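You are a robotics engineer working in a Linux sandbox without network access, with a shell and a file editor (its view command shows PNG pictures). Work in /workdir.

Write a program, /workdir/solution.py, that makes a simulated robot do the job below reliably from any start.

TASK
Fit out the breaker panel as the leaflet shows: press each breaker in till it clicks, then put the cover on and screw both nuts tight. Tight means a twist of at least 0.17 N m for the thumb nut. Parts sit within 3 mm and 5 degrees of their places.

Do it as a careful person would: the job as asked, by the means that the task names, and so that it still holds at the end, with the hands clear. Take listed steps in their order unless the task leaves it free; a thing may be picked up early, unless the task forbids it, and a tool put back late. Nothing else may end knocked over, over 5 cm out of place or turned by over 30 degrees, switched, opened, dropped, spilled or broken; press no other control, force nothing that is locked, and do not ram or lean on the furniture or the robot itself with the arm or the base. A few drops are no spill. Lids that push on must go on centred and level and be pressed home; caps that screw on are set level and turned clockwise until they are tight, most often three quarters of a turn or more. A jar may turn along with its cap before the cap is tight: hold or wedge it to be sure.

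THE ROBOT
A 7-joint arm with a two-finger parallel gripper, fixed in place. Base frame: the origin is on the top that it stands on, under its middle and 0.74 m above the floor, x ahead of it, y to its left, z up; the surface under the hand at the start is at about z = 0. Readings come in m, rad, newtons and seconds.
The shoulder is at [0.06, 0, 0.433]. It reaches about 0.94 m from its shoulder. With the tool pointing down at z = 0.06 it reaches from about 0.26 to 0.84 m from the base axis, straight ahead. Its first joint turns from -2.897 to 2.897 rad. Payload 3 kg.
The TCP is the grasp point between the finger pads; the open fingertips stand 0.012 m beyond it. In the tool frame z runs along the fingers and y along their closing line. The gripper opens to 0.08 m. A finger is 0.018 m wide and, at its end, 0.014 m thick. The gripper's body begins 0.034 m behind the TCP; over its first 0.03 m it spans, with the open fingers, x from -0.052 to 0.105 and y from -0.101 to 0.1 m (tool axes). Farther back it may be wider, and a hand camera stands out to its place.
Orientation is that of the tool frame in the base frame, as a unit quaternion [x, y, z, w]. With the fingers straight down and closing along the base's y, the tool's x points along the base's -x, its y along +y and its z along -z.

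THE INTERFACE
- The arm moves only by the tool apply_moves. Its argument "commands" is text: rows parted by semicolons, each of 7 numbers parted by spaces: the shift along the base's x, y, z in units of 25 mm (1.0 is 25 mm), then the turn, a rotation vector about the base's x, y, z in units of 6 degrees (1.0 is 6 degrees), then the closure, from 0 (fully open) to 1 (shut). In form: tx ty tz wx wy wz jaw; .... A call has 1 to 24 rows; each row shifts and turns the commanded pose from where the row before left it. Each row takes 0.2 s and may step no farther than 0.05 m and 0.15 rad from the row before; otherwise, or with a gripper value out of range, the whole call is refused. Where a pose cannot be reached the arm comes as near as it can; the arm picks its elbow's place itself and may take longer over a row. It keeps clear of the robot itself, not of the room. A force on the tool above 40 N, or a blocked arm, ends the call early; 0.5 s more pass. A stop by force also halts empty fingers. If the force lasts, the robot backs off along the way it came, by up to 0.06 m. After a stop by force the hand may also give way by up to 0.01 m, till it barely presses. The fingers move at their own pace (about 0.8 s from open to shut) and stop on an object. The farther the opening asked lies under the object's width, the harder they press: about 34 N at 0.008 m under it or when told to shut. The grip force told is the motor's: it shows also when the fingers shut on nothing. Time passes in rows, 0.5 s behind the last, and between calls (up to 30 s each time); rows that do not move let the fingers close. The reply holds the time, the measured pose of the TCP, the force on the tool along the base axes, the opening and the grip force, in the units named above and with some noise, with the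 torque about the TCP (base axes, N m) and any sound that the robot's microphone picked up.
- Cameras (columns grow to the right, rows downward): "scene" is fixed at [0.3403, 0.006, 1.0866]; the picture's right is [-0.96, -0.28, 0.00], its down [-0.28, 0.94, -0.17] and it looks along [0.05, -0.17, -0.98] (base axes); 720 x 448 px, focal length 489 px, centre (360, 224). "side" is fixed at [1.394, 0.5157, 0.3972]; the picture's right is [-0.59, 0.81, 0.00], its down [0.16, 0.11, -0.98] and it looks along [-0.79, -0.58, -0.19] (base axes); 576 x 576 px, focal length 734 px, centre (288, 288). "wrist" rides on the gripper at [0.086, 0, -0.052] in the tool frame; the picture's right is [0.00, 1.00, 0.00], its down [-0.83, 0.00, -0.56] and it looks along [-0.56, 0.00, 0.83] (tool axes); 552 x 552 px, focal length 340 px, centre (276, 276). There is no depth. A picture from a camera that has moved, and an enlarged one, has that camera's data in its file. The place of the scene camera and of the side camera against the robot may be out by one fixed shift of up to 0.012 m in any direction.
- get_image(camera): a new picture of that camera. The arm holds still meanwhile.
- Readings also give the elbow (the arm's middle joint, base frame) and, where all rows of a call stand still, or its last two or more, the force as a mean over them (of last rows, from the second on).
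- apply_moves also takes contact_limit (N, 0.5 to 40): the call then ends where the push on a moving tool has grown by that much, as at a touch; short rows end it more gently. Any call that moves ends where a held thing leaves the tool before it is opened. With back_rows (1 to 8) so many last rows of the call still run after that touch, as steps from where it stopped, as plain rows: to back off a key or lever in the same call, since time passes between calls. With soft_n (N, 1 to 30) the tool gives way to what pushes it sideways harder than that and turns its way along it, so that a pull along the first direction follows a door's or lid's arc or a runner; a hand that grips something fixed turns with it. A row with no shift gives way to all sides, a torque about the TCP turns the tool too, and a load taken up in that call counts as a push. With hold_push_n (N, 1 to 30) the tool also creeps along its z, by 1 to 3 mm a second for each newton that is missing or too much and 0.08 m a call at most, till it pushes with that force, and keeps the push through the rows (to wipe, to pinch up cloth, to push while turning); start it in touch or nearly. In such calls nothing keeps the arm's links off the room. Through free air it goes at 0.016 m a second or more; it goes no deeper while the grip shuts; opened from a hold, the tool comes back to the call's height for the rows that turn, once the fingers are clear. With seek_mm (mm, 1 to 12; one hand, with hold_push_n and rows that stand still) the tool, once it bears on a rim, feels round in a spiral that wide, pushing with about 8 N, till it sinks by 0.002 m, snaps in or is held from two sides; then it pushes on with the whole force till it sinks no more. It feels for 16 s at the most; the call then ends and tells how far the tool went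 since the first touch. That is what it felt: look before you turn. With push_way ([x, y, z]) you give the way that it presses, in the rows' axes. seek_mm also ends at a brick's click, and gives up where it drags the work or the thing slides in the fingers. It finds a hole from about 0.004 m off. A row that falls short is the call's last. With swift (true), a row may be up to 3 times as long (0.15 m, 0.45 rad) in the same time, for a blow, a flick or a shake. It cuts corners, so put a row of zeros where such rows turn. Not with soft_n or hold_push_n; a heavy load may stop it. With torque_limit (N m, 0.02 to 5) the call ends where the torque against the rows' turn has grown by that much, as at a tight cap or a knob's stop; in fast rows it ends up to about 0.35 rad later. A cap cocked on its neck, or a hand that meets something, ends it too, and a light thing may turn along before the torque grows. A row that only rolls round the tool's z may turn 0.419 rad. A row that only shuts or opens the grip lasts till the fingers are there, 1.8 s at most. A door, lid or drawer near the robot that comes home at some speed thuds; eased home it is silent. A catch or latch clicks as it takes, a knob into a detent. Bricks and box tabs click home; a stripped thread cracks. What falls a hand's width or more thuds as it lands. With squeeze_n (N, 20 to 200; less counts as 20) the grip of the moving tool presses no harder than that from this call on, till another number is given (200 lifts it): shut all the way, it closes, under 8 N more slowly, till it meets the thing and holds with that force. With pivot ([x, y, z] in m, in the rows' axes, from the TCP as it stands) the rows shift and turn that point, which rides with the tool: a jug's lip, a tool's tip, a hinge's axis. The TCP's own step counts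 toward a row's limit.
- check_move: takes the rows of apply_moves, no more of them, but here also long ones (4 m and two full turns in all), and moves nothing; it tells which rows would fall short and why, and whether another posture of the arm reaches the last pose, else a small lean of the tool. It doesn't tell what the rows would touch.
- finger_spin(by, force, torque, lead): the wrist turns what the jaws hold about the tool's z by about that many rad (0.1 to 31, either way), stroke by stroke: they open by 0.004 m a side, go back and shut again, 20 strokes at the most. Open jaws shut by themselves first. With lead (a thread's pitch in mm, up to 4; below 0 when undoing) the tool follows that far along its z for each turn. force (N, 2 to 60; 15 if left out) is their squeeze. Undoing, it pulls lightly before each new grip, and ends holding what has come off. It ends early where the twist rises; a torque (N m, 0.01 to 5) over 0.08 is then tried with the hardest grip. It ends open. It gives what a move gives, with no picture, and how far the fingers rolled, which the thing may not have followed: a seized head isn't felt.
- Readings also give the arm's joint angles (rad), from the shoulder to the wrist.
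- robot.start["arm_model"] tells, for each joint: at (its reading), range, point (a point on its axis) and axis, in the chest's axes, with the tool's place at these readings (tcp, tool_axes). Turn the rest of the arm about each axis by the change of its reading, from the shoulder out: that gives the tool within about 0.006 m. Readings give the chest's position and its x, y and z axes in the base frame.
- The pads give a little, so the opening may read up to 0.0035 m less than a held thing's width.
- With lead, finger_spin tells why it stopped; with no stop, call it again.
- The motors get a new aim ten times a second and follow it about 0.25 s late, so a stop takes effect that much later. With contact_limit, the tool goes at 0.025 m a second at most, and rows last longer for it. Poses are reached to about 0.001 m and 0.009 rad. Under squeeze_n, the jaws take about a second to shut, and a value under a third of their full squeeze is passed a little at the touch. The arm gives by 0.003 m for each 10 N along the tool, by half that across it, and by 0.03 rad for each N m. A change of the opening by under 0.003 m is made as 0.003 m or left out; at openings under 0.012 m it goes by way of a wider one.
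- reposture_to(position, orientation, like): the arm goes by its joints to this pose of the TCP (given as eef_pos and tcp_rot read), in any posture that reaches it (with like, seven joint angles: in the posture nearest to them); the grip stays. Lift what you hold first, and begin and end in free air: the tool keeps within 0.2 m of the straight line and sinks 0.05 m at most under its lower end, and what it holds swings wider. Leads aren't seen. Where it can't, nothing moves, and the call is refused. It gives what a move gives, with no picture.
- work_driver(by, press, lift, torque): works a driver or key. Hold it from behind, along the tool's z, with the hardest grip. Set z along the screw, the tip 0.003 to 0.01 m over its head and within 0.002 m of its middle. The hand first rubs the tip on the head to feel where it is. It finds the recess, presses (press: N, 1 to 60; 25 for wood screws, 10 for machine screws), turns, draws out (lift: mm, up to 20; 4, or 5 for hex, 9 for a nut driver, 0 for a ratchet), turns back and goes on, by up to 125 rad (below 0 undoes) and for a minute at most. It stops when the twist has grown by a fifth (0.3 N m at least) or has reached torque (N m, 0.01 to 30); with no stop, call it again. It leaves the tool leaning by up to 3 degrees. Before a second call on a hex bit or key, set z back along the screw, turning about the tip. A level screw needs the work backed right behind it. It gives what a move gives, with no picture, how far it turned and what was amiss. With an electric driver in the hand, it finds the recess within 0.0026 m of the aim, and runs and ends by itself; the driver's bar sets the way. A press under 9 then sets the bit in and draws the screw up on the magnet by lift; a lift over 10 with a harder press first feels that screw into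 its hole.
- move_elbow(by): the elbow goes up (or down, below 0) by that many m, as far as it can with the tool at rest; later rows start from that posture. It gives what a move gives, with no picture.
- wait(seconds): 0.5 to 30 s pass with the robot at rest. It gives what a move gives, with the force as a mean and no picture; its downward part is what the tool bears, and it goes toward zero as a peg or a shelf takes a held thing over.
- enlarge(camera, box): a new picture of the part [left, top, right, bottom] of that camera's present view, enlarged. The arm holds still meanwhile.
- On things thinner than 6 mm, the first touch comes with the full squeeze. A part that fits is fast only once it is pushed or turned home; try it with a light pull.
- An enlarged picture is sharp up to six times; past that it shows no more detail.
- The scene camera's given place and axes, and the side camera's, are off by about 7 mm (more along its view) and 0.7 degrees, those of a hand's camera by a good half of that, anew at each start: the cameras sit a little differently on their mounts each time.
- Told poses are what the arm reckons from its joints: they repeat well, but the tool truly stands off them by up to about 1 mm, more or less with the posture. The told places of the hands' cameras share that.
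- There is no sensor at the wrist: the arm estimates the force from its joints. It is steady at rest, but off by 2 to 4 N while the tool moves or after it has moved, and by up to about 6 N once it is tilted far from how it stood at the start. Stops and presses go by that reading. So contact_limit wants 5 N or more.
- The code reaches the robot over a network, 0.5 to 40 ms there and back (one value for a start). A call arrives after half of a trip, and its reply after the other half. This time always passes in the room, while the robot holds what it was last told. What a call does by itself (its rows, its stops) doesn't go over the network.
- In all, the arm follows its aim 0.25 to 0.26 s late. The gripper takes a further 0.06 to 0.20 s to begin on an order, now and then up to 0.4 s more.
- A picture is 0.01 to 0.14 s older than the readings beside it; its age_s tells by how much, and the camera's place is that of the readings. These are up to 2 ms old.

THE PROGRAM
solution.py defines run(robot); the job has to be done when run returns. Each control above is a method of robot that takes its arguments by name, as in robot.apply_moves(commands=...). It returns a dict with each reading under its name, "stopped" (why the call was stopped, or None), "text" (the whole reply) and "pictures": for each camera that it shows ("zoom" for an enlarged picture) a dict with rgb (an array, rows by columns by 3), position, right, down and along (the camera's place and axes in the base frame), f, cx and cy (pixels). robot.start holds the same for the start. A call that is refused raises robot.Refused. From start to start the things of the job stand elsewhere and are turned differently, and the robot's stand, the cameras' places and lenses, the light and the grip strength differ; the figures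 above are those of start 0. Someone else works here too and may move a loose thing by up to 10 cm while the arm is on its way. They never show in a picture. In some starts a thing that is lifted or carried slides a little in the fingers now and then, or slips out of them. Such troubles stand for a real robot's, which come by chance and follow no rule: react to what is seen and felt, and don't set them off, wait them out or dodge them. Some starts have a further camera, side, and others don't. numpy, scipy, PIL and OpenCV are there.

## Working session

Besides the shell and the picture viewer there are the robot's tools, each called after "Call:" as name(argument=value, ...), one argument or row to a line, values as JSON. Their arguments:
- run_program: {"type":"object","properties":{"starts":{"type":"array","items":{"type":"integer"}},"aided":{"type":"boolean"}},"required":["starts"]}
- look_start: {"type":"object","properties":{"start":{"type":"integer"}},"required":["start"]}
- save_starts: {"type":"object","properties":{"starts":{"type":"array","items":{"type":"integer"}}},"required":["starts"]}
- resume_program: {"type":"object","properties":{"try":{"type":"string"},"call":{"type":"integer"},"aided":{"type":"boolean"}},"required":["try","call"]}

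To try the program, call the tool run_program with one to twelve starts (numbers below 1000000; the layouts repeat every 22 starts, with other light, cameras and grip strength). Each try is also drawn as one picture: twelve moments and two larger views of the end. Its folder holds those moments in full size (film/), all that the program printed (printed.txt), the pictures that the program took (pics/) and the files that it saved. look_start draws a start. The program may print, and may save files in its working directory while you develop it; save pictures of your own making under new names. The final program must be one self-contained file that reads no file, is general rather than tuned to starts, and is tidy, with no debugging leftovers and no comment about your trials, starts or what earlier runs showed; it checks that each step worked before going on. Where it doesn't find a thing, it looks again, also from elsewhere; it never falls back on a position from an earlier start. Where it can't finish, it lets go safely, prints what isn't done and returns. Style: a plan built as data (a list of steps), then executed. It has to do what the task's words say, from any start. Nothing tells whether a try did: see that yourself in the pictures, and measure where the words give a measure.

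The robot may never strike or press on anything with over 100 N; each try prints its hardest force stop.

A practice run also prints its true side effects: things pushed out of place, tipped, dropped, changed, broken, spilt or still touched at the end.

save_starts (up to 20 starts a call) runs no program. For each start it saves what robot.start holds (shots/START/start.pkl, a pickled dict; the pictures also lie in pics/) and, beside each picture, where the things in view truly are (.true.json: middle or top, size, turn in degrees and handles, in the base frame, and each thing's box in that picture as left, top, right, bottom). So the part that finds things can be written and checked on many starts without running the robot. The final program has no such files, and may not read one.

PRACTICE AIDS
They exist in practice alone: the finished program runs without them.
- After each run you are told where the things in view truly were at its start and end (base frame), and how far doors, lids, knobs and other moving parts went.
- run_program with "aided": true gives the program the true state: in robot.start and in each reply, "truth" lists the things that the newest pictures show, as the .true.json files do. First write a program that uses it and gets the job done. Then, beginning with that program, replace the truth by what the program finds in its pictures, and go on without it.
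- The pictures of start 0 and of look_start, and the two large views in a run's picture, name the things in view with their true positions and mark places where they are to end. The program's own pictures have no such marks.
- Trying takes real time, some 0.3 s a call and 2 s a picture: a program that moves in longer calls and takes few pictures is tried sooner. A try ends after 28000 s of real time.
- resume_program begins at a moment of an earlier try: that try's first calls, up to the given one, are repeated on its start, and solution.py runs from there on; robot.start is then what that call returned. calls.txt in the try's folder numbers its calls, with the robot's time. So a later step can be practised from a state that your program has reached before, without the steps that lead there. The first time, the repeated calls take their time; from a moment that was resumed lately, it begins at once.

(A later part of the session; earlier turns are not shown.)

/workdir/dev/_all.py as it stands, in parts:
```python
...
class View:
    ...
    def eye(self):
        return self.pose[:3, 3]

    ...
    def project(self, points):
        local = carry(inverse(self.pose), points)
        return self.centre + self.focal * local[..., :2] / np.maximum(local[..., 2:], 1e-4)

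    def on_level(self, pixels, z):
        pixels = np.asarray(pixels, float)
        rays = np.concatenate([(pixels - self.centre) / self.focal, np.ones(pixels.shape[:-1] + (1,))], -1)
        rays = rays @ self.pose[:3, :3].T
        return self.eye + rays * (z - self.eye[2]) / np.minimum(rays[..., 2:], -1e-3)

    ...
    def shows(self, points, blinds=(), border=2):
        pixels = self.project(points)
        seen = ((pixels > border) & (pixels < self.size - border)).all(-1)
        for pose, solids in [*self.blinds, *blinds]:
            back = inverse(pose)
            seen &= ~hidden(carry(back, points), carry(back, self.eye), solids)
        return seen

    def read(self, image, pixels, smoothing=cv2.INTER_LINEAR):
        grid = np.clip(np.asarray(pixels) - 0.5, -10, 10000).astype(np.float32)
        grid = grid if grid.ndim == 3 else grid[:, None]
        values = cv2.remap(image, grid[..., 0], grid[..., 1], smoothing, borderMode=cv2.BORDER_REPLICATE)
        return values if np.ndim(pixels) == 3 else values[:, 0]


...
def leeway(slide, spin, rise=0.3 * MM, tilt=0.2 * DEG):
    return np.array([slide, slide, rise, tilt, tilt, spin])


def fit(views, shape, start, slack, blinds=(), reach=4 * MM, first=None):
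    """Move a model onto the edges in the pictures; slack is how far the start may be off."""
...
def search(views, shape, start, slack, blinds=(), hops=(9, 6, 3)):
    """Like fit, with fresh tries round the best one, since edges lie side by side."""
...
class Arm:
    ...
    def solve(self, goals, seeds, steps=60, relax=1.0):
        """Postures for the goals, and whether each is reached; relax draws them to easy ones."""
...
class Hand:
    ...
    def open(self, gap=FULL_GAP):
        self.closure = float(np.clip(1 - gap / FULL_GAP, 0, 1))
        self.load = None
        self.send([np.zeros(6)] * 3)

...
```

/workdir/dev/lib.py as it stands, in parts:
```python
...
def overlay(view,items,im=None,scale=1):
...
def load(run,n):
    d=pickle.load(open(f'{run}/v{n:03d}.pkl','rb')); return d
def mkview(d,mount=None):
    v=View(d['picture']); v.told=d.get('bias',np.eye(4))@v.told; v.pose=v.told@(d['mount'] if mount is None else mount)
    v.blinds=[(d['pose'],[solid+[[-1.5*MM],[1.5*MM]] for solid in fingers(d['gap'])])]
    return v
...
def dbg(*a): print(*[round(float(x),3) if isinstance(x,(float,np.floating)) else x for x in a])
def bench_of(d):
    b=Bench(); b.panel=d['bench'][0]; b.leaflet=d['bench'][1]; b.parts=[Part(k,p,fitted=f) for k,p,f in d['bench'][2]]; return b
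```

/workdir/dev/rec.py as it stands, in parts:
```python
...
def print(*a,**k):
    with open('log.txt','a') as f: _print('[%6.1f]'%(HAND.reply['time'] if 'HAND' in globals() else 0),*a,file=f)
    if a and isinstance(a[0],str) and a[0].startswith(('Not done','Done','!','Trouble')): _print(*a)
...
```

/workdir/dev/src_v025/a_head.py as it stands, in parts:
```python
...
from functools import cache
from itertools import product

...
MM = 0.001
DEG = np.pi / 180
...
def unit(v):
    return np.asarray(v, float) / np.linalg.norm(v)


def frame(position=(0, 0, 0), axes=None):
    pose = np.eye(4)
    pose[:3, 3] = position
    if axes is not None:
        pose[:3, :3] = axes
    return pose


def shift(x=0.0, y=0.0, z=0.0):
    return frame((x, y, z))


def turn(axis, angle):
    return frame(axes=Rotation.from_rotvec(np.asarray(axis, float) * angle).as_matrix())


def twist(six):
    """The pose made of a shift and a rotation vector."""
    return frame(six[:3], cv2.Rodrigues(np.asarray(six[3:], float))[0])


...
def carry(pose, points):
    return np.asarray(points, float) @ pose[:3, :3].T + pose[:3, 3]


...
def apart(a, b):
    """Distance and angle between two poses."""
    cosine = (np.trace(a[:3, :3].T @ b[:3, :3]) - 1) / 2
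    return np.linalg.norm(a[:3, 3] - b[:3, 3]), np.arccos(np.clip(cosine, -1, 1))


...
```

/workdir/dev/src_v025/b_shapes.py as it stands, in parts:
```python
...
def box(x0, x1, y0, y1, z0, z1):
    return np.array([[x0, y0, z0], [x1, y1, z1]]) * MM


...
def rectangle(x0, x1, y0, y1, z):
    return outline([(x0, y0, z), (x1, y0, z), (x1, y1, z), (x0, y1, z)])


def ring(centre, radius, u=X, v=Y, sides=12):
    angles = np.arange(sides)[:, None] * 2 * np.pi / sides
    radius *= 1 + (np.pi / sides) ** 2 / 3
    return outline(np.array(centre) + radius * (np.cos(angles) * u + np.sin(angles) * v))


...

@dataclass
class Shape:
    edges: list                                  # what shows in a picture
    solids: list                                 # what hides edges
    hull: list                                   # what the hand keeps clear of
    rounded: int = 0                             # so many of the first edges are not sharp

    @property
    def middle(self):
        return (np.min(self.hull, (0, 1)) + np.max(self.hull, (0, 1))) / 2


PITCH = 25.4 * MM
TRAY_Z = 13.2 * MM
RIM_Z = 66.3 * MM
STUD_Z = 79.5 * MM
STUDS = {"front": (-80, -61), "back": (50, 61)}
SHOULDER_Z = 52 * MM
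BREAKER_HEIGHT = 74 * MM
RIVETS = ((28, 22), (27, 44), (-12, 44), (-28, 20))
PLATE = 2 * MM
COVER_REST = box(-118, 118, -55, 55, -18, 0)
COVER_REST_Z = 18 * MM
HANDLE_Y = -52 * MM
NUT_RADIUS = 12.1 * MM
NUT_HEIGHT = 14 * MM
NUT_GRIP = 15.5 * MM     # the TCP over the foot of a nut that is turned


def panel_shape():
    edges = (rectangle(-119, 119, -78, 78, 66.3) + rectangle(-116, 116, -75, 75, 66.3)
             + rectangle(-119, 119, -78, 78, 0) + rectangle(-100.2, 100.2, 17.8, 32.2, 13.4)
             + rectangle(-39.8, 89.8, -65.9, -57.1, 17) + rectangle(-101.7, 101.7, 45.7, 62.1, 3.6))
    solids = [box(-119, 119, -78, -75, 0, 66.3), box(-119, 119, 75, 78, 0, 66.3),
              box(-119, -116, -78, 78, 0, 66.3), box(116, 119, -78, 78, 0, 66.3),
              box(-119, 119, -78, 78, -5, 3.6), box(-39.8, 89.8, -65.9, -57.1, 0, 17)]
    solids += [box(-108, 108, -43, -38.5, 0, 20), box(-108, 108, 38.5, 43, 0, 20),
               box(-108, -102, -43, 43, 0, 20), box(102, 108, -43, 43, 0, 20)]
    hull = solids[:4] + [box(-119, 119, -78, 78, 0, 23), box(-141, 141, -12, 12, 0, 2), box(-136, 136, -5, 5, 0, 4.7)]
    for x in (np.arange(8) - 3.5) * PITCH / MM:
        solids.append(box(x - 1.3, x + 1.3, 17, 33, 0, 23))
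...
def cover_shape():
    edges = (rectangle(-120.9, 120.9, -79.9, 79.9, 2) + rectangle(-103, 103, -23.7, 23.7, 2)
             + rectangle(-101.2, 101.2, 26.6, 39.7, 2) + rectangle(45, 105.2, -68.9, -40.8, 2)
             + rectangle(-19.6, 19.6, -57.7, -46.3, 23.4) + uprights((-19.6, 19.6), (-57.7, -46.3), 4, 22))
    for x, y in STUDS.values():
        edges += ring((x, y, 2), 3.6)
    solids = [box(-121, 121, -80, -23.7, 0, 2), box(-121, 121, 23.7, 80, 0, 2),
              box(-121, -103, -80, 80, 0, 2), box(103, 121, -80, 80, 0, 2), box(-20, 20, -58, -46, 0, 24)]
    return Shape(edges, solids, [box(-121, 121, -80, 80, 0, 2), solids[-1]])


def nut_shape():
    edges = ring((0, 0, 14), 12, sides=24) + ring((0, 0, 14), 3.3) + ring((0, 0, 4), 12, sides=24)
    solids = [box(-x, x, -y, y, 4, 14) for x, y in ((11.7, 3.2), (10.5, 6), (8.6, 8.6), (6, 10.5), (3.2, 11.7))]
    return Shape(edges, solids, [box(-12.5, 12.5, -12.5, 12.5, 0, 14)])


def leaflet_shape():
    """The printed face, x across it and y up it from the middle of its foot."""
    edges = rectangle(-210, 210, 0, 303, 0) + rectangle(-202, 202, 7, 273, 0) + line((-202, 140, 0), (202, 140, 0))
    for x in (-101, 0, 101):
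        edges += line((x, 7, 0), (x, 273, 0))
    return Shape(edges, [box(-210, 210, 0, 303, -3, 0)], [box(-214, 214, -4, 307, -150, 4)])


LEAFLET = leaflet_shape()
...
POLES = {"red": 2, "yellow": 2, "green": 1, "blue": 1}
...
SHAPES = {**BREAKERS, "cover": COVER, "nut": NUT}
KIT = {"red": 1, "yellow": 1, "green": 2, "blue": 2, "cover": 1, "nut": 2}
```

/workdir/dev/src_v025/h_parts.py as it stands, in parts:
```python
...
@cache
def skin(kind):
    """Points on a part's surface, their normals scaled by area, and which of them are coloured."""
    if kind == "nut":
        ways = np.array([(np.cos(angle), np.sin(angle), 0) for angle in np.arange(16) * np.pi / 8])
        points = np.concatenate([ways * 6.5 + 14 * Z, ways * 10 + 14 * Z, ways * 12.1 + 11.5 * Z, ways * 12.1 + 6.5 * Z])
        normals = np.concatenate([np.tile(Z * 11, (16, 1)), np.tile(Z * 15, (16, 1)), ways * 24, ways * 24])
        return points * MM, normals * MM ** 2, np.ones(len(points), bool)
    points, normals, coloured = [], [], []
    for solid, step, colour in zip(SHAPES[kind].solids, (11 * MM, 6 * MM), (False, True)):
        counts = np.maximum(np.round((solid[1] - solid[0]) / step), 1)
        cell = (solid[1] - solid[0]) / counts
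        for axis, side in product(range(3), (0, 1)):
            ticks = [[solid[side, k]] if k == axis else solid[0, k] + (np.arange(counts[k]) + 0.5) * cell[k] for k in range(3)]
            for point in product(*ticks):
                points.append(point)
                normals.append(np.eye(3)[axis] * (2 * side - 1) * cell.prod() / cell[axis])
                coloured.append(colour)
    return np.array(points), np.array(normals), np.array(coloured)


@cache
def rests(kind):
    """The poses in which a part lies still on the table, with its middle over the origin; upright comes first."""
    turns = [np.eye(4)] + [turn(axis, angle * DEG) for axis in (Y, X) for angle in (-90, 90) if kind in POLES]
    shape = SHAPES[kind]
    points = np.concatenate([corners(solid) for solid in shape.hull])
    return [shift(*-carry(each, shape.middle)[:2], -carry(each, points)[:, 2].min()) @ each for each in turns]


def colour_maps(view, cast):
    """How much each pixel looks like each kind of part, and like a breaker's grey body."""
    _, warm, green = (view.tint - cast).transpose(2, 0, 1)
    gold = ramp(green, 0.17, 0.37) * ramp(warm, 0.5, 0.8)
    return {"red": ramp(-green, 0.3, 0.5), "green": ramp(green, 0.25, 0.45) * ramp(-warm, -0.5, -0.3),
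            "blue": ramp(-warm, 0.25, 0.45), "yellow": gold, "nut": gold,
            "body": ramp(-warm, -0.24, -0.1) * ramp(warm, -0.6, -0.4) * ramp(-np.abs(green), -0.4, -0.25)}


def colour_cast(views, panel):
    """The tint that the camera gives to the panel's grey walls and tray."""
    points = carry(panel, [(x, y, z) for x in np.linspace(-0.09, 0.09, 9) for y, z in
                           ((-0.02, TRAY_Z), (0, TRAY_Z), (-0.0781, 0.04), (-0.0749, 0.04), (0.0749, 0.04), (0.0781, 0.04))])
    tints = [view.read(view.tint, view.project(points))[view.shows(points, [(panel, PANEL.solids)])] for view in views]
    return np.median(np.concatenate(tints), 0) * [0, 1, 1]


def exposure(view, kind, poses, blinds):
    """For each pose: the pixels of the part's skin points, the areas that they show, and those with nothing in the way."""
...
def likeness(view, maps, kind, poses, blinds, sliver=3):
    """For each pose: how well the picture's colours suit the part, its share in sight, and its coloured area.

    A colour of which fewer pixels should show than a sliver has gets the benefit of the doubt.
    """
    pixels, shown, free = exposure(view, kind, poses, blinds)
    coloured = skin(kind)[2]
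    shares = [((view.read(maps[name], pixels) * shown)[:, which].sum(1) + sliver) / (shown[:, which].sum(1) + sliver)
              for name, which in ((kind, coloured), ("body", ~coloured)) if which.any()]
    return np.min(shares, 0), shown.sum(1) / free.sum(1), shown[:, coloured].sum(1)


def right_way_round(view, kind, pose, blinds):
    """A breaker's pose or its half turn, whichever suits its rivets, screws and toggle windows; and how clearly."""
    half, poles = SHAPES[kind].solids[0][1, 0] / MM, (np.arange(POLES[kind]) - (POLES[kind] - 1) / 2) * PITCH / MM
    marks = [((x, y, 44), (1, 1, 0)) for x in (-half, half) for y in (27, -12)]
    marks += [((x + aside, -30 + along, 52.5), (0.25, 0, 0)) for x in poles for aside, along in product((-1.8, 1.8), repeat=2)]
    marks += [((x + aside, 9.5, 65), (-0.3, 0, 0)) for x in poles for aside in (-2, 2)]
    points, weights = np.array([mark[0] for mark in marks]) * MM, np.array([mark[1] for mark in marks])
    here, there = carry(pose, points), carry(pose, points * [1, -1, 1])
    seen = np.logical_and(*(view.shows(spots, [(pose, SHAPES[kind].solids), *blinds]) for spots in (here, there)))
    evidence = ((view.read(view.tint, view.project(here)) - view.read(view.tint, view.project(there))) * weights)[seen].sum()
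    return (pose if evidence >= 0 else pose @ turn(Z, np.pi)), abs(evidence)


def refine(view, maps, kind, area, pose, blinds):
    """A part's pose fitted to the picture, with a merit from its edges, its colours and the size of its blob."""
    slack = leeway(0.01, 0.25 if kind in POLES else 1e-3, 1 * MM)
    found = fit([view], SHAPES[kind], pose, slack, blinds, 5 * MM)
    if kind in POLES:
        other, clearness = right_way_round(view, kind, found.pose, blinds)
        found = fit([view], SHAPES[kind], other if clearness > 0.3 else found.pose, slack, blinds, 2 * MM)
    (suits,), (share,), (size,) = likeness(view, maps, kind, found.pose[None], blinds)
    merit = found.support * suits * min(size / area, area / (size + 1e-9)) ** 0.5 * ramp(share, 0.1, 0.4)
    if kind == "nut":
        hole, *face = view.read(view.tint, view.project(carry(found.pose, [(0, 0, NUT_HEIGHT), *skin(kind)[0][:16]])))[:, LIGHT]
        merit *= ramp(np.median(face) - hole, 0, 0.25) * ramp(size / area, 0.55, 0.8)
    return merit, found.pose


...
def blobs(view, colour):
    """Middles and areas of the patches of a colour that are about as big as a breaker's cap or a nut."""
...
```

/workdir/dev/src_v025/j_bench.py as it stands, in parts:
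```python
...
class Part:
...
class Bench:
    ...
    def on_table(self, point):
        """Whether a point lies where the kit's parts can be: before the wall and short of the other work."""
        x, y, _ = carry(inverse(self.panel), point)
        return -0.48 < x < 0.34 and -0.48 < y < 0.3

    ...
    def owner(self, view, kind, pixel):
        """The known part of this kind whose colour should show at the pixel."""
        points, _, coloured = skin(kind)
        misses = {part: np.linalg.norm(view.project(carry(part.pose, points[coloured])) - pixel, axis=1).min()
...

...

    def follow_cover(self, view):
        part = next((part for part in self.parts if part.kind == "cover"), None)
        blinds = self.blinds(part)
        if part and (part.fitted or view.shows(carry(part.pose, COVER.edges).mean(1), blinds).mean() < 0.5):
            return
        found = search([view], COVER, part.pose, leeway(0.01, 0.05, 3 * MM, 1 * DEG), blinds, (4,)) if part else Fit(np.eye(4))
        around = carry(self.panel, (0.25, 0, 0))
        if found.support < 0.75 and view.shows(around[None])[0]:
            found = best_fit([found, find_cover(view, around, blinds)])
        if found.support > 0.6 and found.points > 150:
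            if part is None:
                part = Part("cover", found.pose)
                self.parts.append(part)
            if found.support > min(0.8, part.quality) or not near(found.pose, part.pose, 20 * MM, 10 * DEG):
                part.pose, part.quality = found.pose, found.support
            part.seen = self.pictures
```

View /workdir/v/a.png

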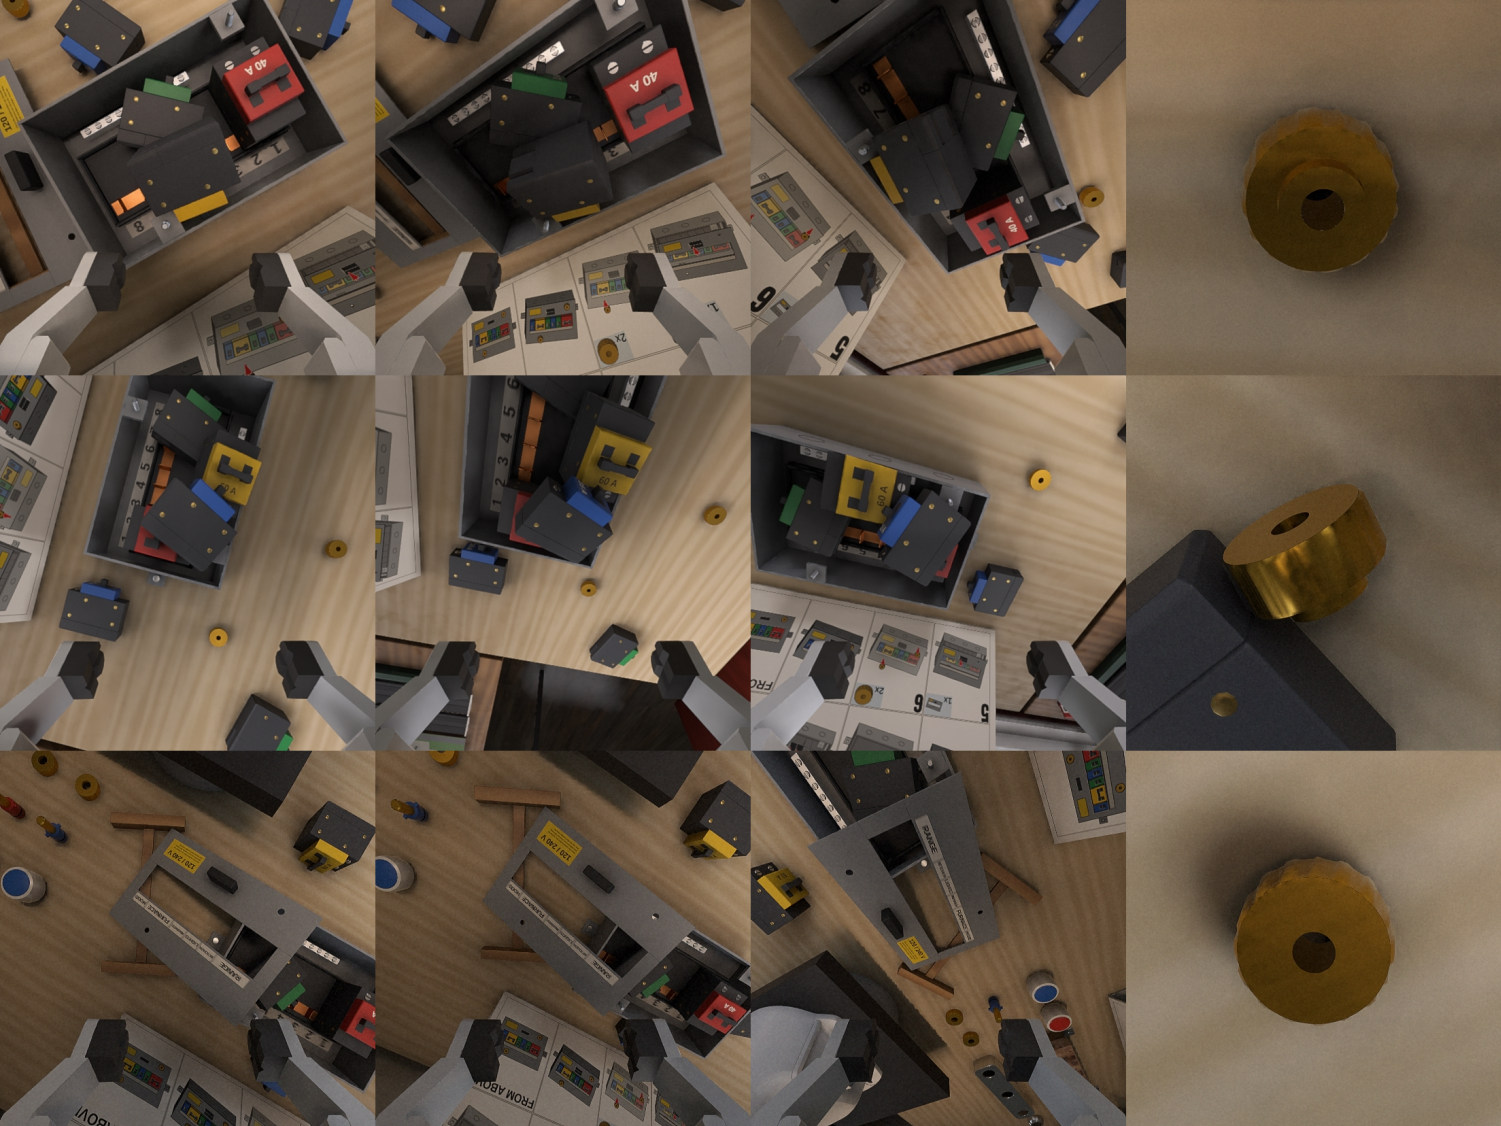

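```bash
cd /workdir; python3 - <<'E'
p='src/b_shapes.py'; s=open(p).read()
old=s[s.index('def nut_shape'):s.index('def leaflet_shape')]
new='''def nut_shape():
    edges = ring((0, 0, 14), 12, sides=24) + ring((0, 0, 14), 3.3) + ring((0, 0, 4), 12, sides=24) + ring((0, 0, 0), 3.3)
    solids = [box(-x, x, -y, y, 4, 14) for x, y in ((11.7, 3.2), (10.5, 6), (8.6, 8.6), (6, 10.5), (3.2, 11.7))]
    return Shape(edges, solids + [box(-4.8, 4.8, -4.8, 4.8, 0, 4)], [box(-12.5, 12.5, -12.5, 12.5, 0, 14)])


'''
s=s.replace(old,new)
s=s.replace("rectangle(45, 105.2, -68.9, -40.8, 2)","rectangle(*STICKER, 2)").replace("HANDLE_Y = -52 * MM\n","HANDLE_Y = -52 * MM\nSTICKER = (45, 105.2, -68.9, -40.8)\n")
open(p,'w').write(s)

p='src/h_parts.py'; s=open(p).read()
old=s[s.index('@cache\ndef skin'):s.index('@cache\ndef rests')]
new='''@cache
def skin(kind):
    """Points on a part's surface, their normals scaled by area, and which of them are coloured."""
    if kind == "nut":
        ways = np.array([(np.cos(angle), np.sin(angle), 0) for angle in np.arange(16) * np.pi / 8])
        bands = [(6.5, 14, 11 * Z), (10, 14, 15 * Z), (12.1, 11.5, 24 * ways), (12.1, 6.5, 24 * ways),
                 (10, 4, -20 * Z), (5, 0, -6 * Z), (6.5, 2, 10 * ways)]
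        points = np.concatenate([ways * radius + z * Z for radius, z, _ in bands])
        normals = np.concatenate([normal + 0 * ways for _, _, normal in bands])
        return points * MM, normals * MM ** 2, np.ones(len(points), bool)
    if kind == "cover":
        pieces = [(box(*STICKER, 2, 2.1), 7 * MM, True), (box(-121, 40, -80, -24, 2, 2.1), 18 * MM, False),
                  (box(-121, 121, 24, 80, 2, 2.1), 18 * MM, False)]
    else:
        pieces = zip(SHAPES[kind].solids, (11 * MM, 6 * MM), (False, True))
    points, normals, coloured = [], [], []
    for solid, step, colour in pieces:
        counts = np.maximum(np.round((solid[1] - solid[0]) / step), 1)
        cell = (solid[1] - solid[0]) / counts
        for axis, side in [(2, 1)] if kind == "cover" else product(range(3), (0, 1)):
            ticks = [[solid[side, k]] if k == axis else solid[0, k] + (np.arange(counts[k]) + 0.5) * cell[k] for k in range(3)]
            for point in product(*ticks):
                points.append(point)
                normals.append(np.eye(3)[axis] * (2 * side - 1) * cell.prod() / cell[axis])
                coloured.append(colour)
    return np.array(points), np.array(normals), np.array(coloured)


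'''
s=s.replace(old,new)
s=s.replace('''"yellow": gold, "nut": gold,''','''"yellow": gold, "nut": gold, "cover": gold,''')
s=s.replace("shown.sum(1) / free.sum(1), shown","shown.sum(1) / (free.sum(1) + 1e-9), shown")
old=s[s.index('def right_way_round'):s.index('def refine')]
new='''def right_way_round(views, kind, pose, blinds):
    """A breaker's pose or its half turn, whichever suits its rivets, screws and toggle windows; and how clearly."""
    half, poles = SHAPES[kind].solids[0][1, 0] / MM, (np.arange(POLES[kind]) - (POLES[kind] - 1) / 2) * PITCH / MM
    marks = [((x, y, 44), (1, 1, 0)) for x in (-half, half) for y in (27, -12)]
    marks += [((x + aside, -30 + along, 52.5), (0.25, 0, 0)) for x in poles for aside, along in product((-1.8, 1.8), repeat=2)]
    marks += [((x + aside, 9.5, 65), (-0.3, 0, 0)) for x in poles for aside in (-2, 2)]
    points, weights = np.array([mark[0] for mark in marks]) * MM, np.array([mark[1] for mark in marks])
    here, there, evidence = carry(pose, points), carry(pose, points * [1, -1, 1]), 0
    for view in views:
        seen = np.logical_and(*(view.shows(spots, [(pose, SHAPES[kind].solids), *blinds]) for spots in (here, there)))
        evidence += ((view.read(view.tint, view.project(here)) - view.read(view.tint, view.project(there))) * weights)[seen].sum()
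    return (pose if evidence >= 0 else pose @ turn(Z, np.pi)), abs(evidence)


'''
s=s.replace(old,new).replace("right_way_round(view, kind, found.pose","right_way_round([view], kind, found.pose")
s=s.rstrip()+'''


@dataclass
class Sight:
    """One view of something coloured."""
    view: View
    maps: dict
    blob: tuple


def crossing(sights):
    """The point nearest to the sight lines, and the farthest that one of them passes from it."""
    eyes = np.array([sight.view.eye for sight in sights])
    ways = np.array([unit(sight.view.on_level(sight.blob[0], -1) - sight.view.eye) for sight in sights])
    across = np.eye(3) - ways[:, :, None] * ways[:, None]
    point = np.linalg.solve(across.sum(0) + 1e-9 * np.eye(3), np.einsum("nij,nj->i", across, eyes))
    return point, np.linalg.norm(np.einsum("nij,nj->ni", across, point - eyes), axis=1).max()


def groupings(sights):
    """The sets of sights, from different views, that may show one and the same thing; the largest first."""
    groups = []
    for count in (3, 2):
        for group in combinations(sights, count):
            apart_views = len({id(sight.view) for sight in group}) == count
            known = any(all(any(sight is other for other in larger) for sight in group) for larger in groups)
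            if apart_views and not known and crossing(group)[1] < 10 * MM:
                groups.append(group)
    return groups


def centred(sights, kind, poses, blinds):
    """The poses shifted so that their colour shows where the blobs are, and how well they then explain these."""
    coloured, point = skin(kind)[2], crossing(sights)[0]
    slopes = np.hstack([(sight.view.project(point + MM * np.eye(3)) - sight.view.project(point)) / MM for sight in sights])
    misses = []
    for sight in sights:
        pixels, shown, free = exposure(sight.view, kind, poses, blinds)
        weights = (shown + 1e-3 * free + 1e-9)[:, coloured, None]
        misses.append(sight.blob[0] - (pixels[:, coloured] * weights).sum(1) / weights.sum(1))
    poses = poses.copy()
    poses[:, :3, 3] += np.hstack(misses) @ np.linalg.pinv(slopes)
    return poses, suiting(sights, kind, poses, blinds)


def suiting(sights, kind, poses, blinds):
    """For each pose, how well it explains the colours and the sizes of the blobs."""
    scores = []
    for sight in sights:
        suits, _, expected = likeness(sight.view, sight.maps, kind, poses, blinds)
        scores.append(suits * np.minimum(expected / sight.blob[1], sight.blob[1] / (expected + 1e-9)) ** 0.5)
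    return np.mean(scores, 0)


def distinct(poses, scores, angle, count):
    """The best of the poses, no two of them turned alike."""
    chosen = []
    for pose in poses[np.argsort(-scores)[:40 * count]]:
        if len(chosen) < count and all(apart(pose, other)[1] > angle for other in chosen):
            chosen.append(pose)
    return np.array(chosen)


def tumbled(views, sights, kind, blinds):
    """The pose, however the part lies, that best explains blobs seen from several sides, with its merit."""
    points, _, coloured = skin(kind)
    spot, random = points[coloured].mean(0), np.random.default_rng(0)
    poses = np.array([frame(crossing(sights)[0], axes) @ shift(*-spot) for axes in Rotation.random(2000, random).as_matrix()])
    for spread in (9 * DEG, 4 * DEG, 2 * DEG):
        poses, scores = centred(sights, kind, poses, blinds)
        poses = np.array([pose @ shift(*spot) @ twist(np.r_[0, 0, 0, swing]) @ shift(*-spot)
                          for pose in distinct(poses, scores, 20 * DEG, 24)
                          for swing in [np.zeros(3), *random.normal(0, spread, (20, 3))]])
    poses, scores = centred(sights, kind, poses, blinds)
    if scores.max() < 0.5:
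        return 0.0, poses[0]
    slack, results = leeway(10 * MM, 8 * DEG, 10 * MM, 8 * DEG), []
    for pose in distinct(poses, scores, 20 * DEG, 16):
        found = fit(views, SHAPES[kind], pose, slack, blinds, (10 if kind == "cover" else 3) * MM)
        if kind in POLES:
            found = fit(views, SHAPES[kind], right_way_round(views, kind, found.pose, blinds)[0], slack, blinds, 2 * MM)
        results.append((found.support * suiting(sights, kind, found.pose[None], blinds)[0], found))
    merit, found = max(results, key=lambda result: result[0])
    dbg('    tumbled', scores.max(), sorted([round(float(result[0]), 2) for result in results])[::-1][:8], found.support, found.points)
    return merit, found.pose
'''
open(p,'w').write(s+'\n\n')
p='src/a_head.py'; s=open(p).read().replace("from itertools import product","from itertools import combinations, product"); open(p,'w').write(s)
p='src/j_bench.py'; s=open(p).read()
s=s.replace('''    def follow_cover(self, view):''','''    def make_out(self, views, kind):
        """Add the part of this kind that these views, taken from several sides, show in any pose; gives it or None."""
        blinds, sights = self.blinds(), []
        for view in views:
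            maps = colour_maps(view, self.cast)
            sights += [Sight(view, maps, blob) for blob in self.strays(view, maps, kind)]
        groups = [group for group in groupings(sights) for point in [crossing(group)[0]]
                  if self.on_table(point) and -5 * MM < point[2] - self.level < 0.16]
        dbg('   groups', len(sights), [(len(group), crossing(group)[0].round(3)) for group in groups])
        merit, pose = max((tumbled(views, group, kind, blinds) for group in groups[:5]), key=lambda entry: entry[0], default=(0, None))
        if merit < 0.35:
            return None
        self.parts.append(Part(kind, pose, 1.0, self.pictures))
        return self.parts[-1]

    def strays(self, view, maps, kind):
        """The blobs of this kind's colour that belong to no known part, nor to the leaflet."""
        alike = [other for other in KIT if maps[other] is maps[kind]]
        leaflet = [] if self.leaflet is None else [(self.leaflet, LEAFLET.solids)]
        return [blob for blob in blobs(view, maps[kind]) for spot in [view.on_level(blob[0], self.level + 0.01)]
                if self.on_table(spot) and view.shows(spot[None], leaflet)[0]
                and not any(self.owner(view, other, blob[0]) for other in alike)]

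    def follow_cover(self, view):''')
open(p,'w').write(s)
E
cat > dev/t_any.py <<'E'
exec(open('/workdir/dev/lib.py').read())
import re,sys
quiet='-v' not in sys.argv
if quiet: dbg=lambda *a:None
kinds=sys.argv[1].split(','); tiles=[]
for s in [a for a in sys.argv[2:] if a[0]!='-']:
    run=f'runs/026_start{s}'; V0=[load(run,k) for k in range(1,5)]; extra=[]; odd=0
    for l in open(run+'/log.txt'):
        m=re.search(r"SAMPLE (\w+) (\d+) (\d+) speed (\S+) bottom (\S+) from \[([^\]]*)\] (.*)",l)
        if not m: continue
        kind=m[1]; t=eval(m[7]); a=int(m[2])
        if not t or (kind=='nut')!=('nut' in kinds): continue
        D=[load(run,k) for k in range(a+1,a+4)]; b=bench_of(D[0]); b.cast=colour_cast([mkview(d,D[0]['mount']) for d in V0],b.panel); b.parts+=extra
        V=[mkview(d) for d in D]; t0=time.time(); p=b.make_out(V,kind)
        if p is None: print(s,kind,a,'NONE',t['tilt']); tiles.append(cv2.resize(V[0].rgb[...,::-1],(368,368))); continue
        if kind!='nut': extra.append(p)
        print(s,kind,a,'off',((p.middle-t['centre'])*1000).round(1),'tilt',round(np.degrees(np.arccos(p.pose[2,2]))),t['tilt'],'%.0fs'%(time.time()-t0),flush=True)
        tiles.append(cv2.resize(overlay(V[0],[(p.shape,p.pose)]),(368,368),interpolation=cv2.INTER_AREA))
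while len(tiles)%4: tiles.append(0*tiles[0])
cv2.imwrite('v/any_%s.png'%sys.argv[2],np.vstack([np.hstack(tiles[k:k+4]) for k in range(0,len(tiles),4)]))
E
(OMP_NUM_THREADS=1 python3 dev/t_any.py other 0 3 9 -v > /tmp/a.txt 2>&1 & OMP_NUM_THREADS=1 python3 dev/t_any.py other 10 14 17 -v > /tmp/b.txt 2>&1; wait); cut -c1-200 /tmp/a.txt /tmp/b.txt
```

```text
   groups 3 [(3, array([ 0.333, -0.324,  0.049]))]
    tumbled 0.951 [0.76, 0.75, 0.75, 0.74, 0.48, 0.4, 0.34, 0.33] 0.835 642
0 green 80 off [ 0.1 -0.  -0.1] tilt 81 81 9s
   groups 3 [(3, array([ 0.296, -0.311,  0.059]))]
    tumbled 0.968 [0.77, 0.77, 0.37, 0.29, 0.25, 0.24, 0.24, 0.24] 0.814 606
0 yellow 88 off [ 0.2  0.7 -0.4] tilt 116 116 12s
   groups 3 [(3, array([ 0.162, -0.162,  0.093]))]
    tumbled 0.949 [0.89, 0.89, 0.43, 0.34, 0.26, 0.21, 0.2, 0.19] 0.957 1702
0 cover 94 off [ 0.9  0.4 -0.4] tilt 9 9 6s
   groups 3 [(3, array([ 0.289, -0.313,  0.047]))]
    tumbled 0.964 [0.85, 0.83, 0.51, 0.43, 0.41, 0.4, 0.37, 0.3] 0.898 585
3 green 98 off [ 0.9 -0.4 -0.6] tilt 85 85 9s
   groups 3 [(3, array([ 0.343, -0.436,  0.019]))]
    tumbled 0.922 [0.62, 0.48, 0.35, 0.34, 0.32, 0.32, 0.29, 0.28] 0.739 642
3 blue 104 off [0.8 0.4 0. ] tilt 94 90 8s
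   groups 3 [(3, array([ 0.068, -0.213,  0.023]))]
    tumbled 0.961 [0.91, 0.91, 0.28, 0.26, 0.25, 0.25, 0.25, 0.24] 0.949 1592
3 cover 110 off [ 1.3 -0.3 -0.7] tilt 20 21 6s
   groups 4 [(3, array([0.253, 0.455, 0.043]))]
    tumbled 0.953 [0.71, 0.7, 0.7, 0.42, 0.41, 0.4, 0.35, 0.35] 0.771 631
9 green 98 off [ 0.8 -0.8 -1. ] tilt 84 84 8s
   groups 4 [(3, array([0.359, 0.432, 0.071]))]
    tumbled 0.972 [0.68, 0.68, 0.67, 0.43, 0.4, 0.23, 0.22, 0.21] 0.705 621
9 yellow 104 off [ 1.  -0.5 -0.1] tilt 109 110 10s
   groups 5 [(3, array([0.2  , 0.296, 0.052])), (2, array([0.067, 0.365, 0.008]))]
    tumbled 0.96 [0.83, 0.82, 0.23, 0.22, 0.19, 0.19, 0.17, 0.17] 0.876 1664
9 cover 110 off [ 0.4 -1.  -0.2] tilt 22 22 10s
   groups 3 [(3, array([0.452, 0.06 , 0.043]))]
    tumbled 0.932 [0.72, 0.71, 0.68, 0.37, 0.32, 0.3, 0.29, 0.26] 0.839 550
10 green 87 off [ 0.2  1.  -0. ] tilt 92 92 11s
   groups 3 [(3, array([0.499, 0.153, 0.082]))]
    tumbled 0.828 [0.55, 0.36, 0.36, 0.33, 0.27, 0.23, 0.23, 0.22] 0.807 738
10 yellow 93 off [-0.3  1.   0.3] tilt 19 20 13s
   groups 3 [(3, array([0.524, 0.166, 0.104]))]
    tumbled 0.936 [0.69, 0.69, 0.29, 0.28, 0.25, 0.25, 0.24, 0.22] 0.79 639
10 blue 99 off [-0.4  0.5  0.3] tilt 80 80 9s
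   groups 3 [(3, array([0.314, 0.155, 0.021]))]
    tumbled 0.985 [0.86, 0.25, 0.22, 0.21, 0.19, 0.19, 0.17, 0.17] 0.887 1488
10 cover 106 off [ 0.1  1.4 -1. ] tilt 25 25 7s
   groups 5 [(3, array([ 0.347, -0.341,  0.061]))]
    tumbled 0.976 [0.78, 0.77, 0.38, 0.3, 0.3, 0.3, 0.29, 0.28] 0.813 618
14 green 96 off [-0.3  0.4 -0.5] tilt 78 79 9s
   groups 3 [(3, array([ 0.351, -0.438,  0.021]))]
    tumbled 0.915 [0.76, 0.76, 0.76, 0.73, 0.73, 0.46, 0.34, 0.28] 0.854 606
14 blue 102 off [-0.3  0.1  0. ] tilt 90 90 8s
   groups 0 []
14 cover 108 NONE 5
   groups 3 [(3, array([0.437, 0.018, 0.05 ]))]
    tumbled 0.858 [0.66, 0.66, 0.2, 0.18, 0.18, 0.18, 0.18, 0.16] 0.82 736
17 yellow 78 off [-0.7 -0.7 -1.2] tilt 51 51 13s
   groups 3 [(3, array([0.828, 0.271, 0.021]))]
    tumbled 0.946 [0.73, 0.73, 0.33, 0.33, 0.29, 0.29, 0.27, 0.27] 0.793 631
17 blue 84 off [-0.  -0.2  0.1] tilt 91 90 9s
   groups 4 [(3, array([0.324, 0.003, 0.02 ]))]
    tumbled 0.97 [0.83, 0.32, 0.26, 0.26, 0.21, 0.21, 0.2, 0.19] 0.874 1627
17 cover 91 off [-0.6 -0.2 -0.4] tilt 24 24 6s
```

```bash
cd /workdir; (OMP_NUM_THREADS=1 python3 dev/t_any.py nut 0 3 9 -v > /tmp/a.txt 2>&1 & OMP_NUM_THREADS=1 python3 dev/t_any.py nut 10 14 -v > /tmp/b.txt 2>&1; wait); grep -v groups /tmp/a.txt /tmp/b.txt -h | paste - - | cut -c1-160 | sed 's/    tumbled//' | awk '{$1=$1};1' | head -40; python3 - <<'E'
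exec(open('/workdir/dev/lib.py').read())
def im(r,n): return load(f'runs/026_start{r}',n)['picture']['rgb'][...,::-1]
cv2.imwrite('v/a.png',cv2.resize(np.hstack([im(14,k) for k in (109,110,111)]),None,fx=.6,fy=.6,interpolation=cv2.INTER_AREA))
E
```

```text
0.961 [0.86, 0.85, 0.85, 0.85, 0.84, 0.84, 0.83, 0.83] 0.918 147 0 nut 22 off [0.4 0.1 0. ] tilt 2 0 5s
0.976 [0.81, 0.8, 0.8, 0.76, 0.75, 0.74, 0.74, 0.72] 0.867 145 0 nut 30 off [-0.5 0.4 -0.1] tilt 5 0 5s
0.961 [0.79, 0.77, 0.76, 0.76, 0.75, 0.75, 0.75, 0.75] 0.874 145 0 nut 38 off [ 0.5 0.4 -0.2] tilt 3 0 5s
0.967 [0.85, 0.85, 0.84, 0.84, 0.83, 0.83, 0.82, 0.81] 0.898 147 0 nut 46 off [ 0.2 0.1 -0.7] tilt 2 0 5s
0.96 [0.7, 0.66, 0.66, 0.66, 0.66, 0.66, 0.66, 0.66] 0.77 145 3 nut 21 off [ 0.3 -0.5 -0.7] tilt 6 0 5s
0.962 [0.84, 0.83, 0.81, 0.79, 0.78, 0.78, 0.77, 0.76] 0.934 145 3 nut 29 off [-0.2 -0.6 -0.8] tilt 3 0 4s
0.979 [0.85, 0.85, 0.84, 0.84, 0.84, 0.84, 0.84, 0.84] 0.936 144 3 nut 37 off [ 0.6 0.4 -0.6] tilt 3 0 5s
0.945 [0.81, 0.81, 0.81, 0.81, 0.81, 0.8, 0.8, 0.79] 0.885 150 3 nut 45 off [ 1.3 -0.1 -0.9] tilt 6 0 4s
0.8 [0.75, 0.75, 0.75, 0.75, 0.75, 0.74, 0.74, 0.74] 0.956 126 3 nut 54 off [ 0.7 0.1 -0.4] tilt 89 90 4s
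0.952 [0.83, 0.82, 0.82, 0.81, 0.81, 0.78, 0.76, 0.75] 0.924 146 tumbled 0.954 [0.63, 0.63, 0.61, 0.59, 0.59, 0.57, 0.55, 0.55] 0.697 59
3 nut 61 off [-0.3 -0.7 -0.6] tilt 5 0 8s 0.964 [0.77, 0.77, 0.76, 0.76, 0.74, 0.73, 0.72, 0.72] 0.857 146
3 nut 69 off [ 0.3 -0. -0.8] tilt 4 0 5s 0.964 [0.85, 0.84, 0.84, 0.83, 0.83, 0.8, 0.79, 0.78] 0.938 145
3 nut 78 off [ 0.6 -0. -0.3] tilt 3 0 4s 0.985 [0.81, 0.81, 0.75, 0.75, 0.75, 0.75, 0.73, 0.7] 0.869 145
9 nut 21 off [ 0.8 -0.5 -0.7] tilt 3 0 5s 0.981 [0.72, 0.68, 0.68, 0.68, 0.63, 0.61, 0.61, 0.59] 0.781 146
9 nut 29 off [ 0.4 -0.2 -0.6] tilt 6 0 5s 0.844 [0.34, 0.34, 0.33, 0.33, 0.33, 0.33, 0.33, 0.33] 0.443 152
9 nut 37 NONE 0 0.965 [0.71, 0.71, 0.69, 0.69, 0.69, 0.69, 0.69, 0.68] 0.779 145
9 nut 45 off [ 1.4 -0.8 -0.8] tilt 8 0 5s 0.987 [0.71, 0.68, 0.68, 0.62, 0.56, 0.56, 0.56, 0.54] 0.76 146
9 nut 53 off [ 0.9 -0.5 -0.5] tilt 7 0 5s 0.978 [0.66, 0.65, 0.64, 0.64, 0.63, 0.63, 0.63, 0.63] 0.725 150
9 nut 61 off [ 1. 0.7 -0. ] tilt 13 0 5s 0.984 [0.66, 0.65, 0.64, 0.64, 0.63, 0.63, 0.62, 0.62] 0.708 143
9 nut 69 off [ 1.6 -0.5 -0.2] tilt 7 0 5s 0.981 [0.71, 0.71, 0.71, 0.7, 0.69, 0.69, 0.69, 0.69] 0.763 152
9 nut 77 off [-0.1 -1. 0.4] tilt 10 0 5s 0.979 [0.74, 0.73, 0.72, 0.72, 0.71, 0.69, 0.69, 0.68] 0.788 146
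10 nut 22 off [-0.6 1.2 -0.3] tilt 6 0 6s 0.981 [0.8, 0.75, 0.73, 0.72, 0.71, 0.71, 0.71, 0.71] 0.854 144
10 nut 30 off [-0.6 1. -0.9] tilt 4 0 4s 0.959 [0.78, 0.76, 0.76, 0.76, 0.76, 0.75, 0.59, 0.45] 0.834 147
10 nut 38 off [-0.3 0.7 -0.4] tilt 3 0 4s 0.987 [0.8, 0.79, 0.77, 0.77, 0.74, 0.73, 0.73, 0.73] 0.856 146
10 nut 53 off [ 0.1 1. -0.3] tilt 4 0 4s 0.985 [0.58, 0.58, 0.57, 0.56, 0.56, 0.55, 0.55, 0.55] 0.632 150
10 nut 61 off [ 1.6 1.2 -0.3] tilt 20 0 4s 0.983 [0.7, 0.68, 0.67, 0.65, 0.57, 0.51, 0.51, 0.51] 0.764 145
10 nut 69 off [-0. 0.6 -0.6] tilt 8 0 4s 0.971 [0.73, 0.72, 0.72, 0.72, 0.71, 0.71, 0.71, 0.69] 0.765 144
14 nut 23 off [-0.9 0.6 0.4] tilt 5 0 4s 0.952 [0.77, 0.77, 0.77, 0.77, 0.76, 0.76, 0.76, 0.75] 0.846 145
14 nut 31 off [-0.5 0.8 0.8] tilt 4 0 4s 0.98 [0.72, 0.72, 0.71, 0.71, 0.66, 0.65, 0.65, 0.64] 0.771 144
14 nut 39 off [0.5 0.1 0.9] tilt 10 0 4s 0.957 [0.72, 0.72, 0.71, 0.69, 0.69, 0.68, 0.68, 0.67] 0.786 152
14 nut 47 off [-0.6 0.6 0.7] tilt 7 0 5s 0.963 [0.81, 0.77, 0.77, 0.74, 0.73, 0.62, 0.61, 0.59] 0.873 152
14 nut 56 off [-0.6 0.7 0.6] tilt 5 0 4s 0.942 [0.76, 0.76, 0.76, 0.75, 0.75, 0.75, 0.74, 0.73] 0.825 152
14 nut 64 off [0. 0.4 0.7] tilt 5 0 4s 0.975 [0.84, 0.83, 0.82, 0.81, 0.81, 0.8, 0.8, 0.8] 0.903 144
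14 nut 72 off [-0.6 0.9 -0.9] tilt 4 0 4s 0.949 [0.68, 0.67, 0.67, 0.66, 0.66, 0.65, 0.65, 0.65] 0.73 147
14 nut 80 off [-0.6 0.9 -2.7] tilt 3 180 4s
```

View /workdir/v/a.png

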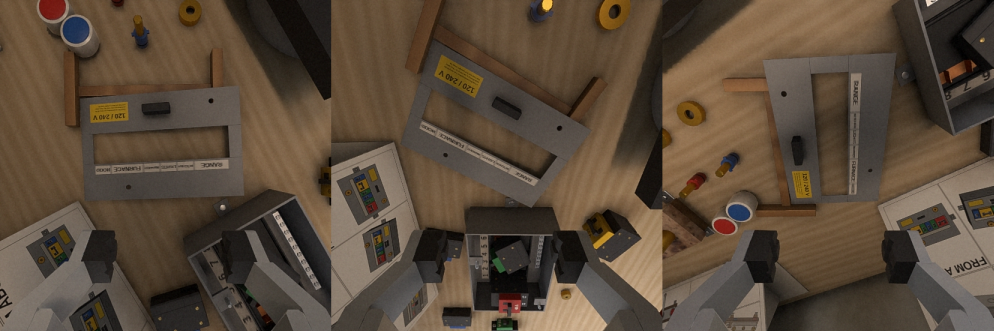

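```bash
cd /workdir; grep -n -B5 -A7 "arm was stopped\|did not close\|no grip on the green" runs/025_start7/log.txt runs/025_start13/log.txt runs/025_start11/log.txt -h | grep -v "grips for" | cut -c1-170 | head -64
```

```text
85-[ 377.4]   in hand v 55 0.994 158 [-0.38  0.12  0.33  0.22 -0.07  0.06] gap 0.044 [-0.5 -0.3  0.8]
86-[ 378.4]    [apply_moves t=381.3] stopped in row 12: the held thing left the tool; the commanded pose is now the measured one STOPPED [-1.1, -3.1, 5.1]
87-[ 382.4] Trouble with the green breaker in slot 5: the green part has fallen.
89-[ 505.6]    [reposture_to t=506.9] heard: thud | stopped: the held thing left the tool; the commanded pose is now the measured one STOPPED [0.9, -3.2, -0.5]
90:[ 506.9] Trouble with the green breaker in slot 5: the arm was stopped on its way: the held thing left the tool; the commanded pose is now the measured one.
92-[ 548.4] pick green w 0.044 lean 20.064 cost 1.667 play 0.014 roll 0.0 at [ 0.5287 -0.015   0.0121]
93-[ 559.2]   hover v 100 True 0.682 [ 0.48 -0.   -0.55  0.05  0.01  0.02]
94-[ 565.6]   shut 0.044 40.9 [ 0.  -1.4 -0.5] [ 0.28  0.12 -0.06 -0.02  0.05 -0.31]
95-[ 567.7]   slid? 0.735 0.963 [ 2.09 -0.08 -3.67 -0.17  6.95 -0.03]
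96-[ 567.7]   in hand v 101 0.963 135 [ 2.09 -0.08 -3.67 -0.17  6.95 -0.03] gap 0.044 [-0.8 -2.4 -1.4]
97-[ 574.0]   in hand v 102 0.958 134 [-0.01  0.11 -0.03  0.16  0.   -0.  ] gap 0.044 [ 3.1 -1.5  0.4]
--
122-[ 660.3]   put [ 0.2761 -0.081  -0.184 ] [ 0.8 -0.2  1.4]
123-[ 664.3]   stands v 112 True 0.668 [0. 0. 0. 0. 0. 0.]
124-[ 664.3] pick yellow w 0.044 lean 0.0 cost 0.059 play 0.014 roll 0.0 at [ 0.6254 -0.0196  0.0372]
125-[ 670.6]   hover v 113 True 0.636 [ 0.31 -0.41 -1.3  -0.01 -0.01 -0.21]
126-[ 677.6]   shut 0.0 24.0 [-0.4 -1.8 -0.2] [-0.04 -0.32  1.25  0.16  0.17  0.14]
127:[ 681.2] Trouble with the yellow breaker in slots 6 and 7: the fingers did not close on the yellow part.
129-[ 682.0] pick yellow w 0.044 lean 0.014 cost 0.059 play 0.014 roll 0.0 at [ 0.6257 -0.0192  0.0359]
130-[ 684.0]   hover v 114 False 0.636 [0. 0. 0. 0. 0. 0.]
131-[ 686.7] pick yellow w 0.044 lean 0.057 cost 0.059 play 0.014 roll 0.0 at [0.6143 0.0551 0.0362]
132-[ 690.6]   hover v 116 True 0.732 [-0.13 -0.09 -0.56 -0.   -0.    0.06]
133-[ 697.3]   shut 0.044 40.7 [ 1.4 -2.1  0.1] [ 0.13  0.11 -0.14 -0.1  -0.39  0.19]
134-[ 699.4]   in hand v 117 0.839 340 [-0.37  0.01 -0.61  0.02  0.16 -0.04] gap 0.044 [-1.2 -1.5 -1.3]
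--
94-[ 392.8]   touch 2.141 [-1.5 -0.9 -0.1]
95-[ 395.6]    [apply_moves t=396.6] heard: snap  [-5.1, 3.3, 13.3]
96-[ 396.6]   pressed True 0.741 [-5.1  3.3 13.3]
97-[ 402.6] after blue v 60 0.893 246 [-0.24 -0.23  0.31 -0.04  0.36 -0.05]
99:[ 407.5] Trouble with the green breaker in slot 5: no grip on the green part is within reach.
101-[ 408.7] pick green w 0.044 lean 30.064 cost 1.385 play 0.014 roll 0.0 at [ 0.5633 -0.1381  0.0125]
102-[ 417.6]   hover v 62 True 0.632 [ 0.47 -0.85 -0.31 -0.19  0.03 -0.03]
103-[ 424.2]   shut 0.044 36.0 [-0.4  0.6  0.6] [-0.07 -0.78  0.2  -0.11 -0.24  0.41]
104-[ 424.2]    [apply_moves t=425.7] stopped in row 6: the held thing left the tool; the commanded pose is now the measured one STOPPED [0.0, 0.6, -0.6]
105-[ 426.8] Trouble with the green breaker in slot 5: the green part has fallen.
--
26-[ 165.8]   put [ 0.0168 -0.4333 -0.5026] [-2.4  1.9  1.3]
27-[ 170.0]   stands v 33 True 0.719 [-0.15 -0.82 -0.56 -0.03  0.02 -0.31]
28-[ 170.0] pick red w 0.044 lean 0.041 cost 0.003 play 0.014 roll 0.0 at [0.1295 0.4442 0.0377]
29-[ 176.8]   hover v 34 True 0.728 [-0.35  0.17 -0.24 -0.04  0.02 -0.01]
30-[ 184.1]   shut 0.0 26.3 [-0.6  0.9  0. ] [-1.   -0.83  0.95 -0.04  0.39  0.13]
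31:[ 187.8] Trouble with the red breaker in slots 1 and 2: the fingers did not close on the red part.
33-[ 188.5] pick red w 0.044 lean 0.088 cost 0.003 play 0.014 roll 0.0 at [0.1292 0.4444 0.0374]
34-[ 190.7]   hover v 36 False 0.728 [0. 0. 0. 0. 0. 0.]
35-[ 195.0] pick red w 0.044 lean 0.034 cost 0.003 play 0.014 roll 0.0 at [0.0609 0.4064 0.0373]
36-[ 200.1]   hover v 38 True 0.722 [ 0.29 -0.01  0.11 -0.08  0.01  0.2 ]
37-[ 206.8]   shut 0.044 37.1 [ 0.7 -1.6  3. ] [-0.39  0.86 -0.22  0.04  0.   -0.12]
38-[ 209.0]   in hand v 39 0.75 338 [ 0.27 -0.28 -0.16 -0.07 -0.24  0.04] gap 0.044 [ 0.8  0.2 -4.1]
```

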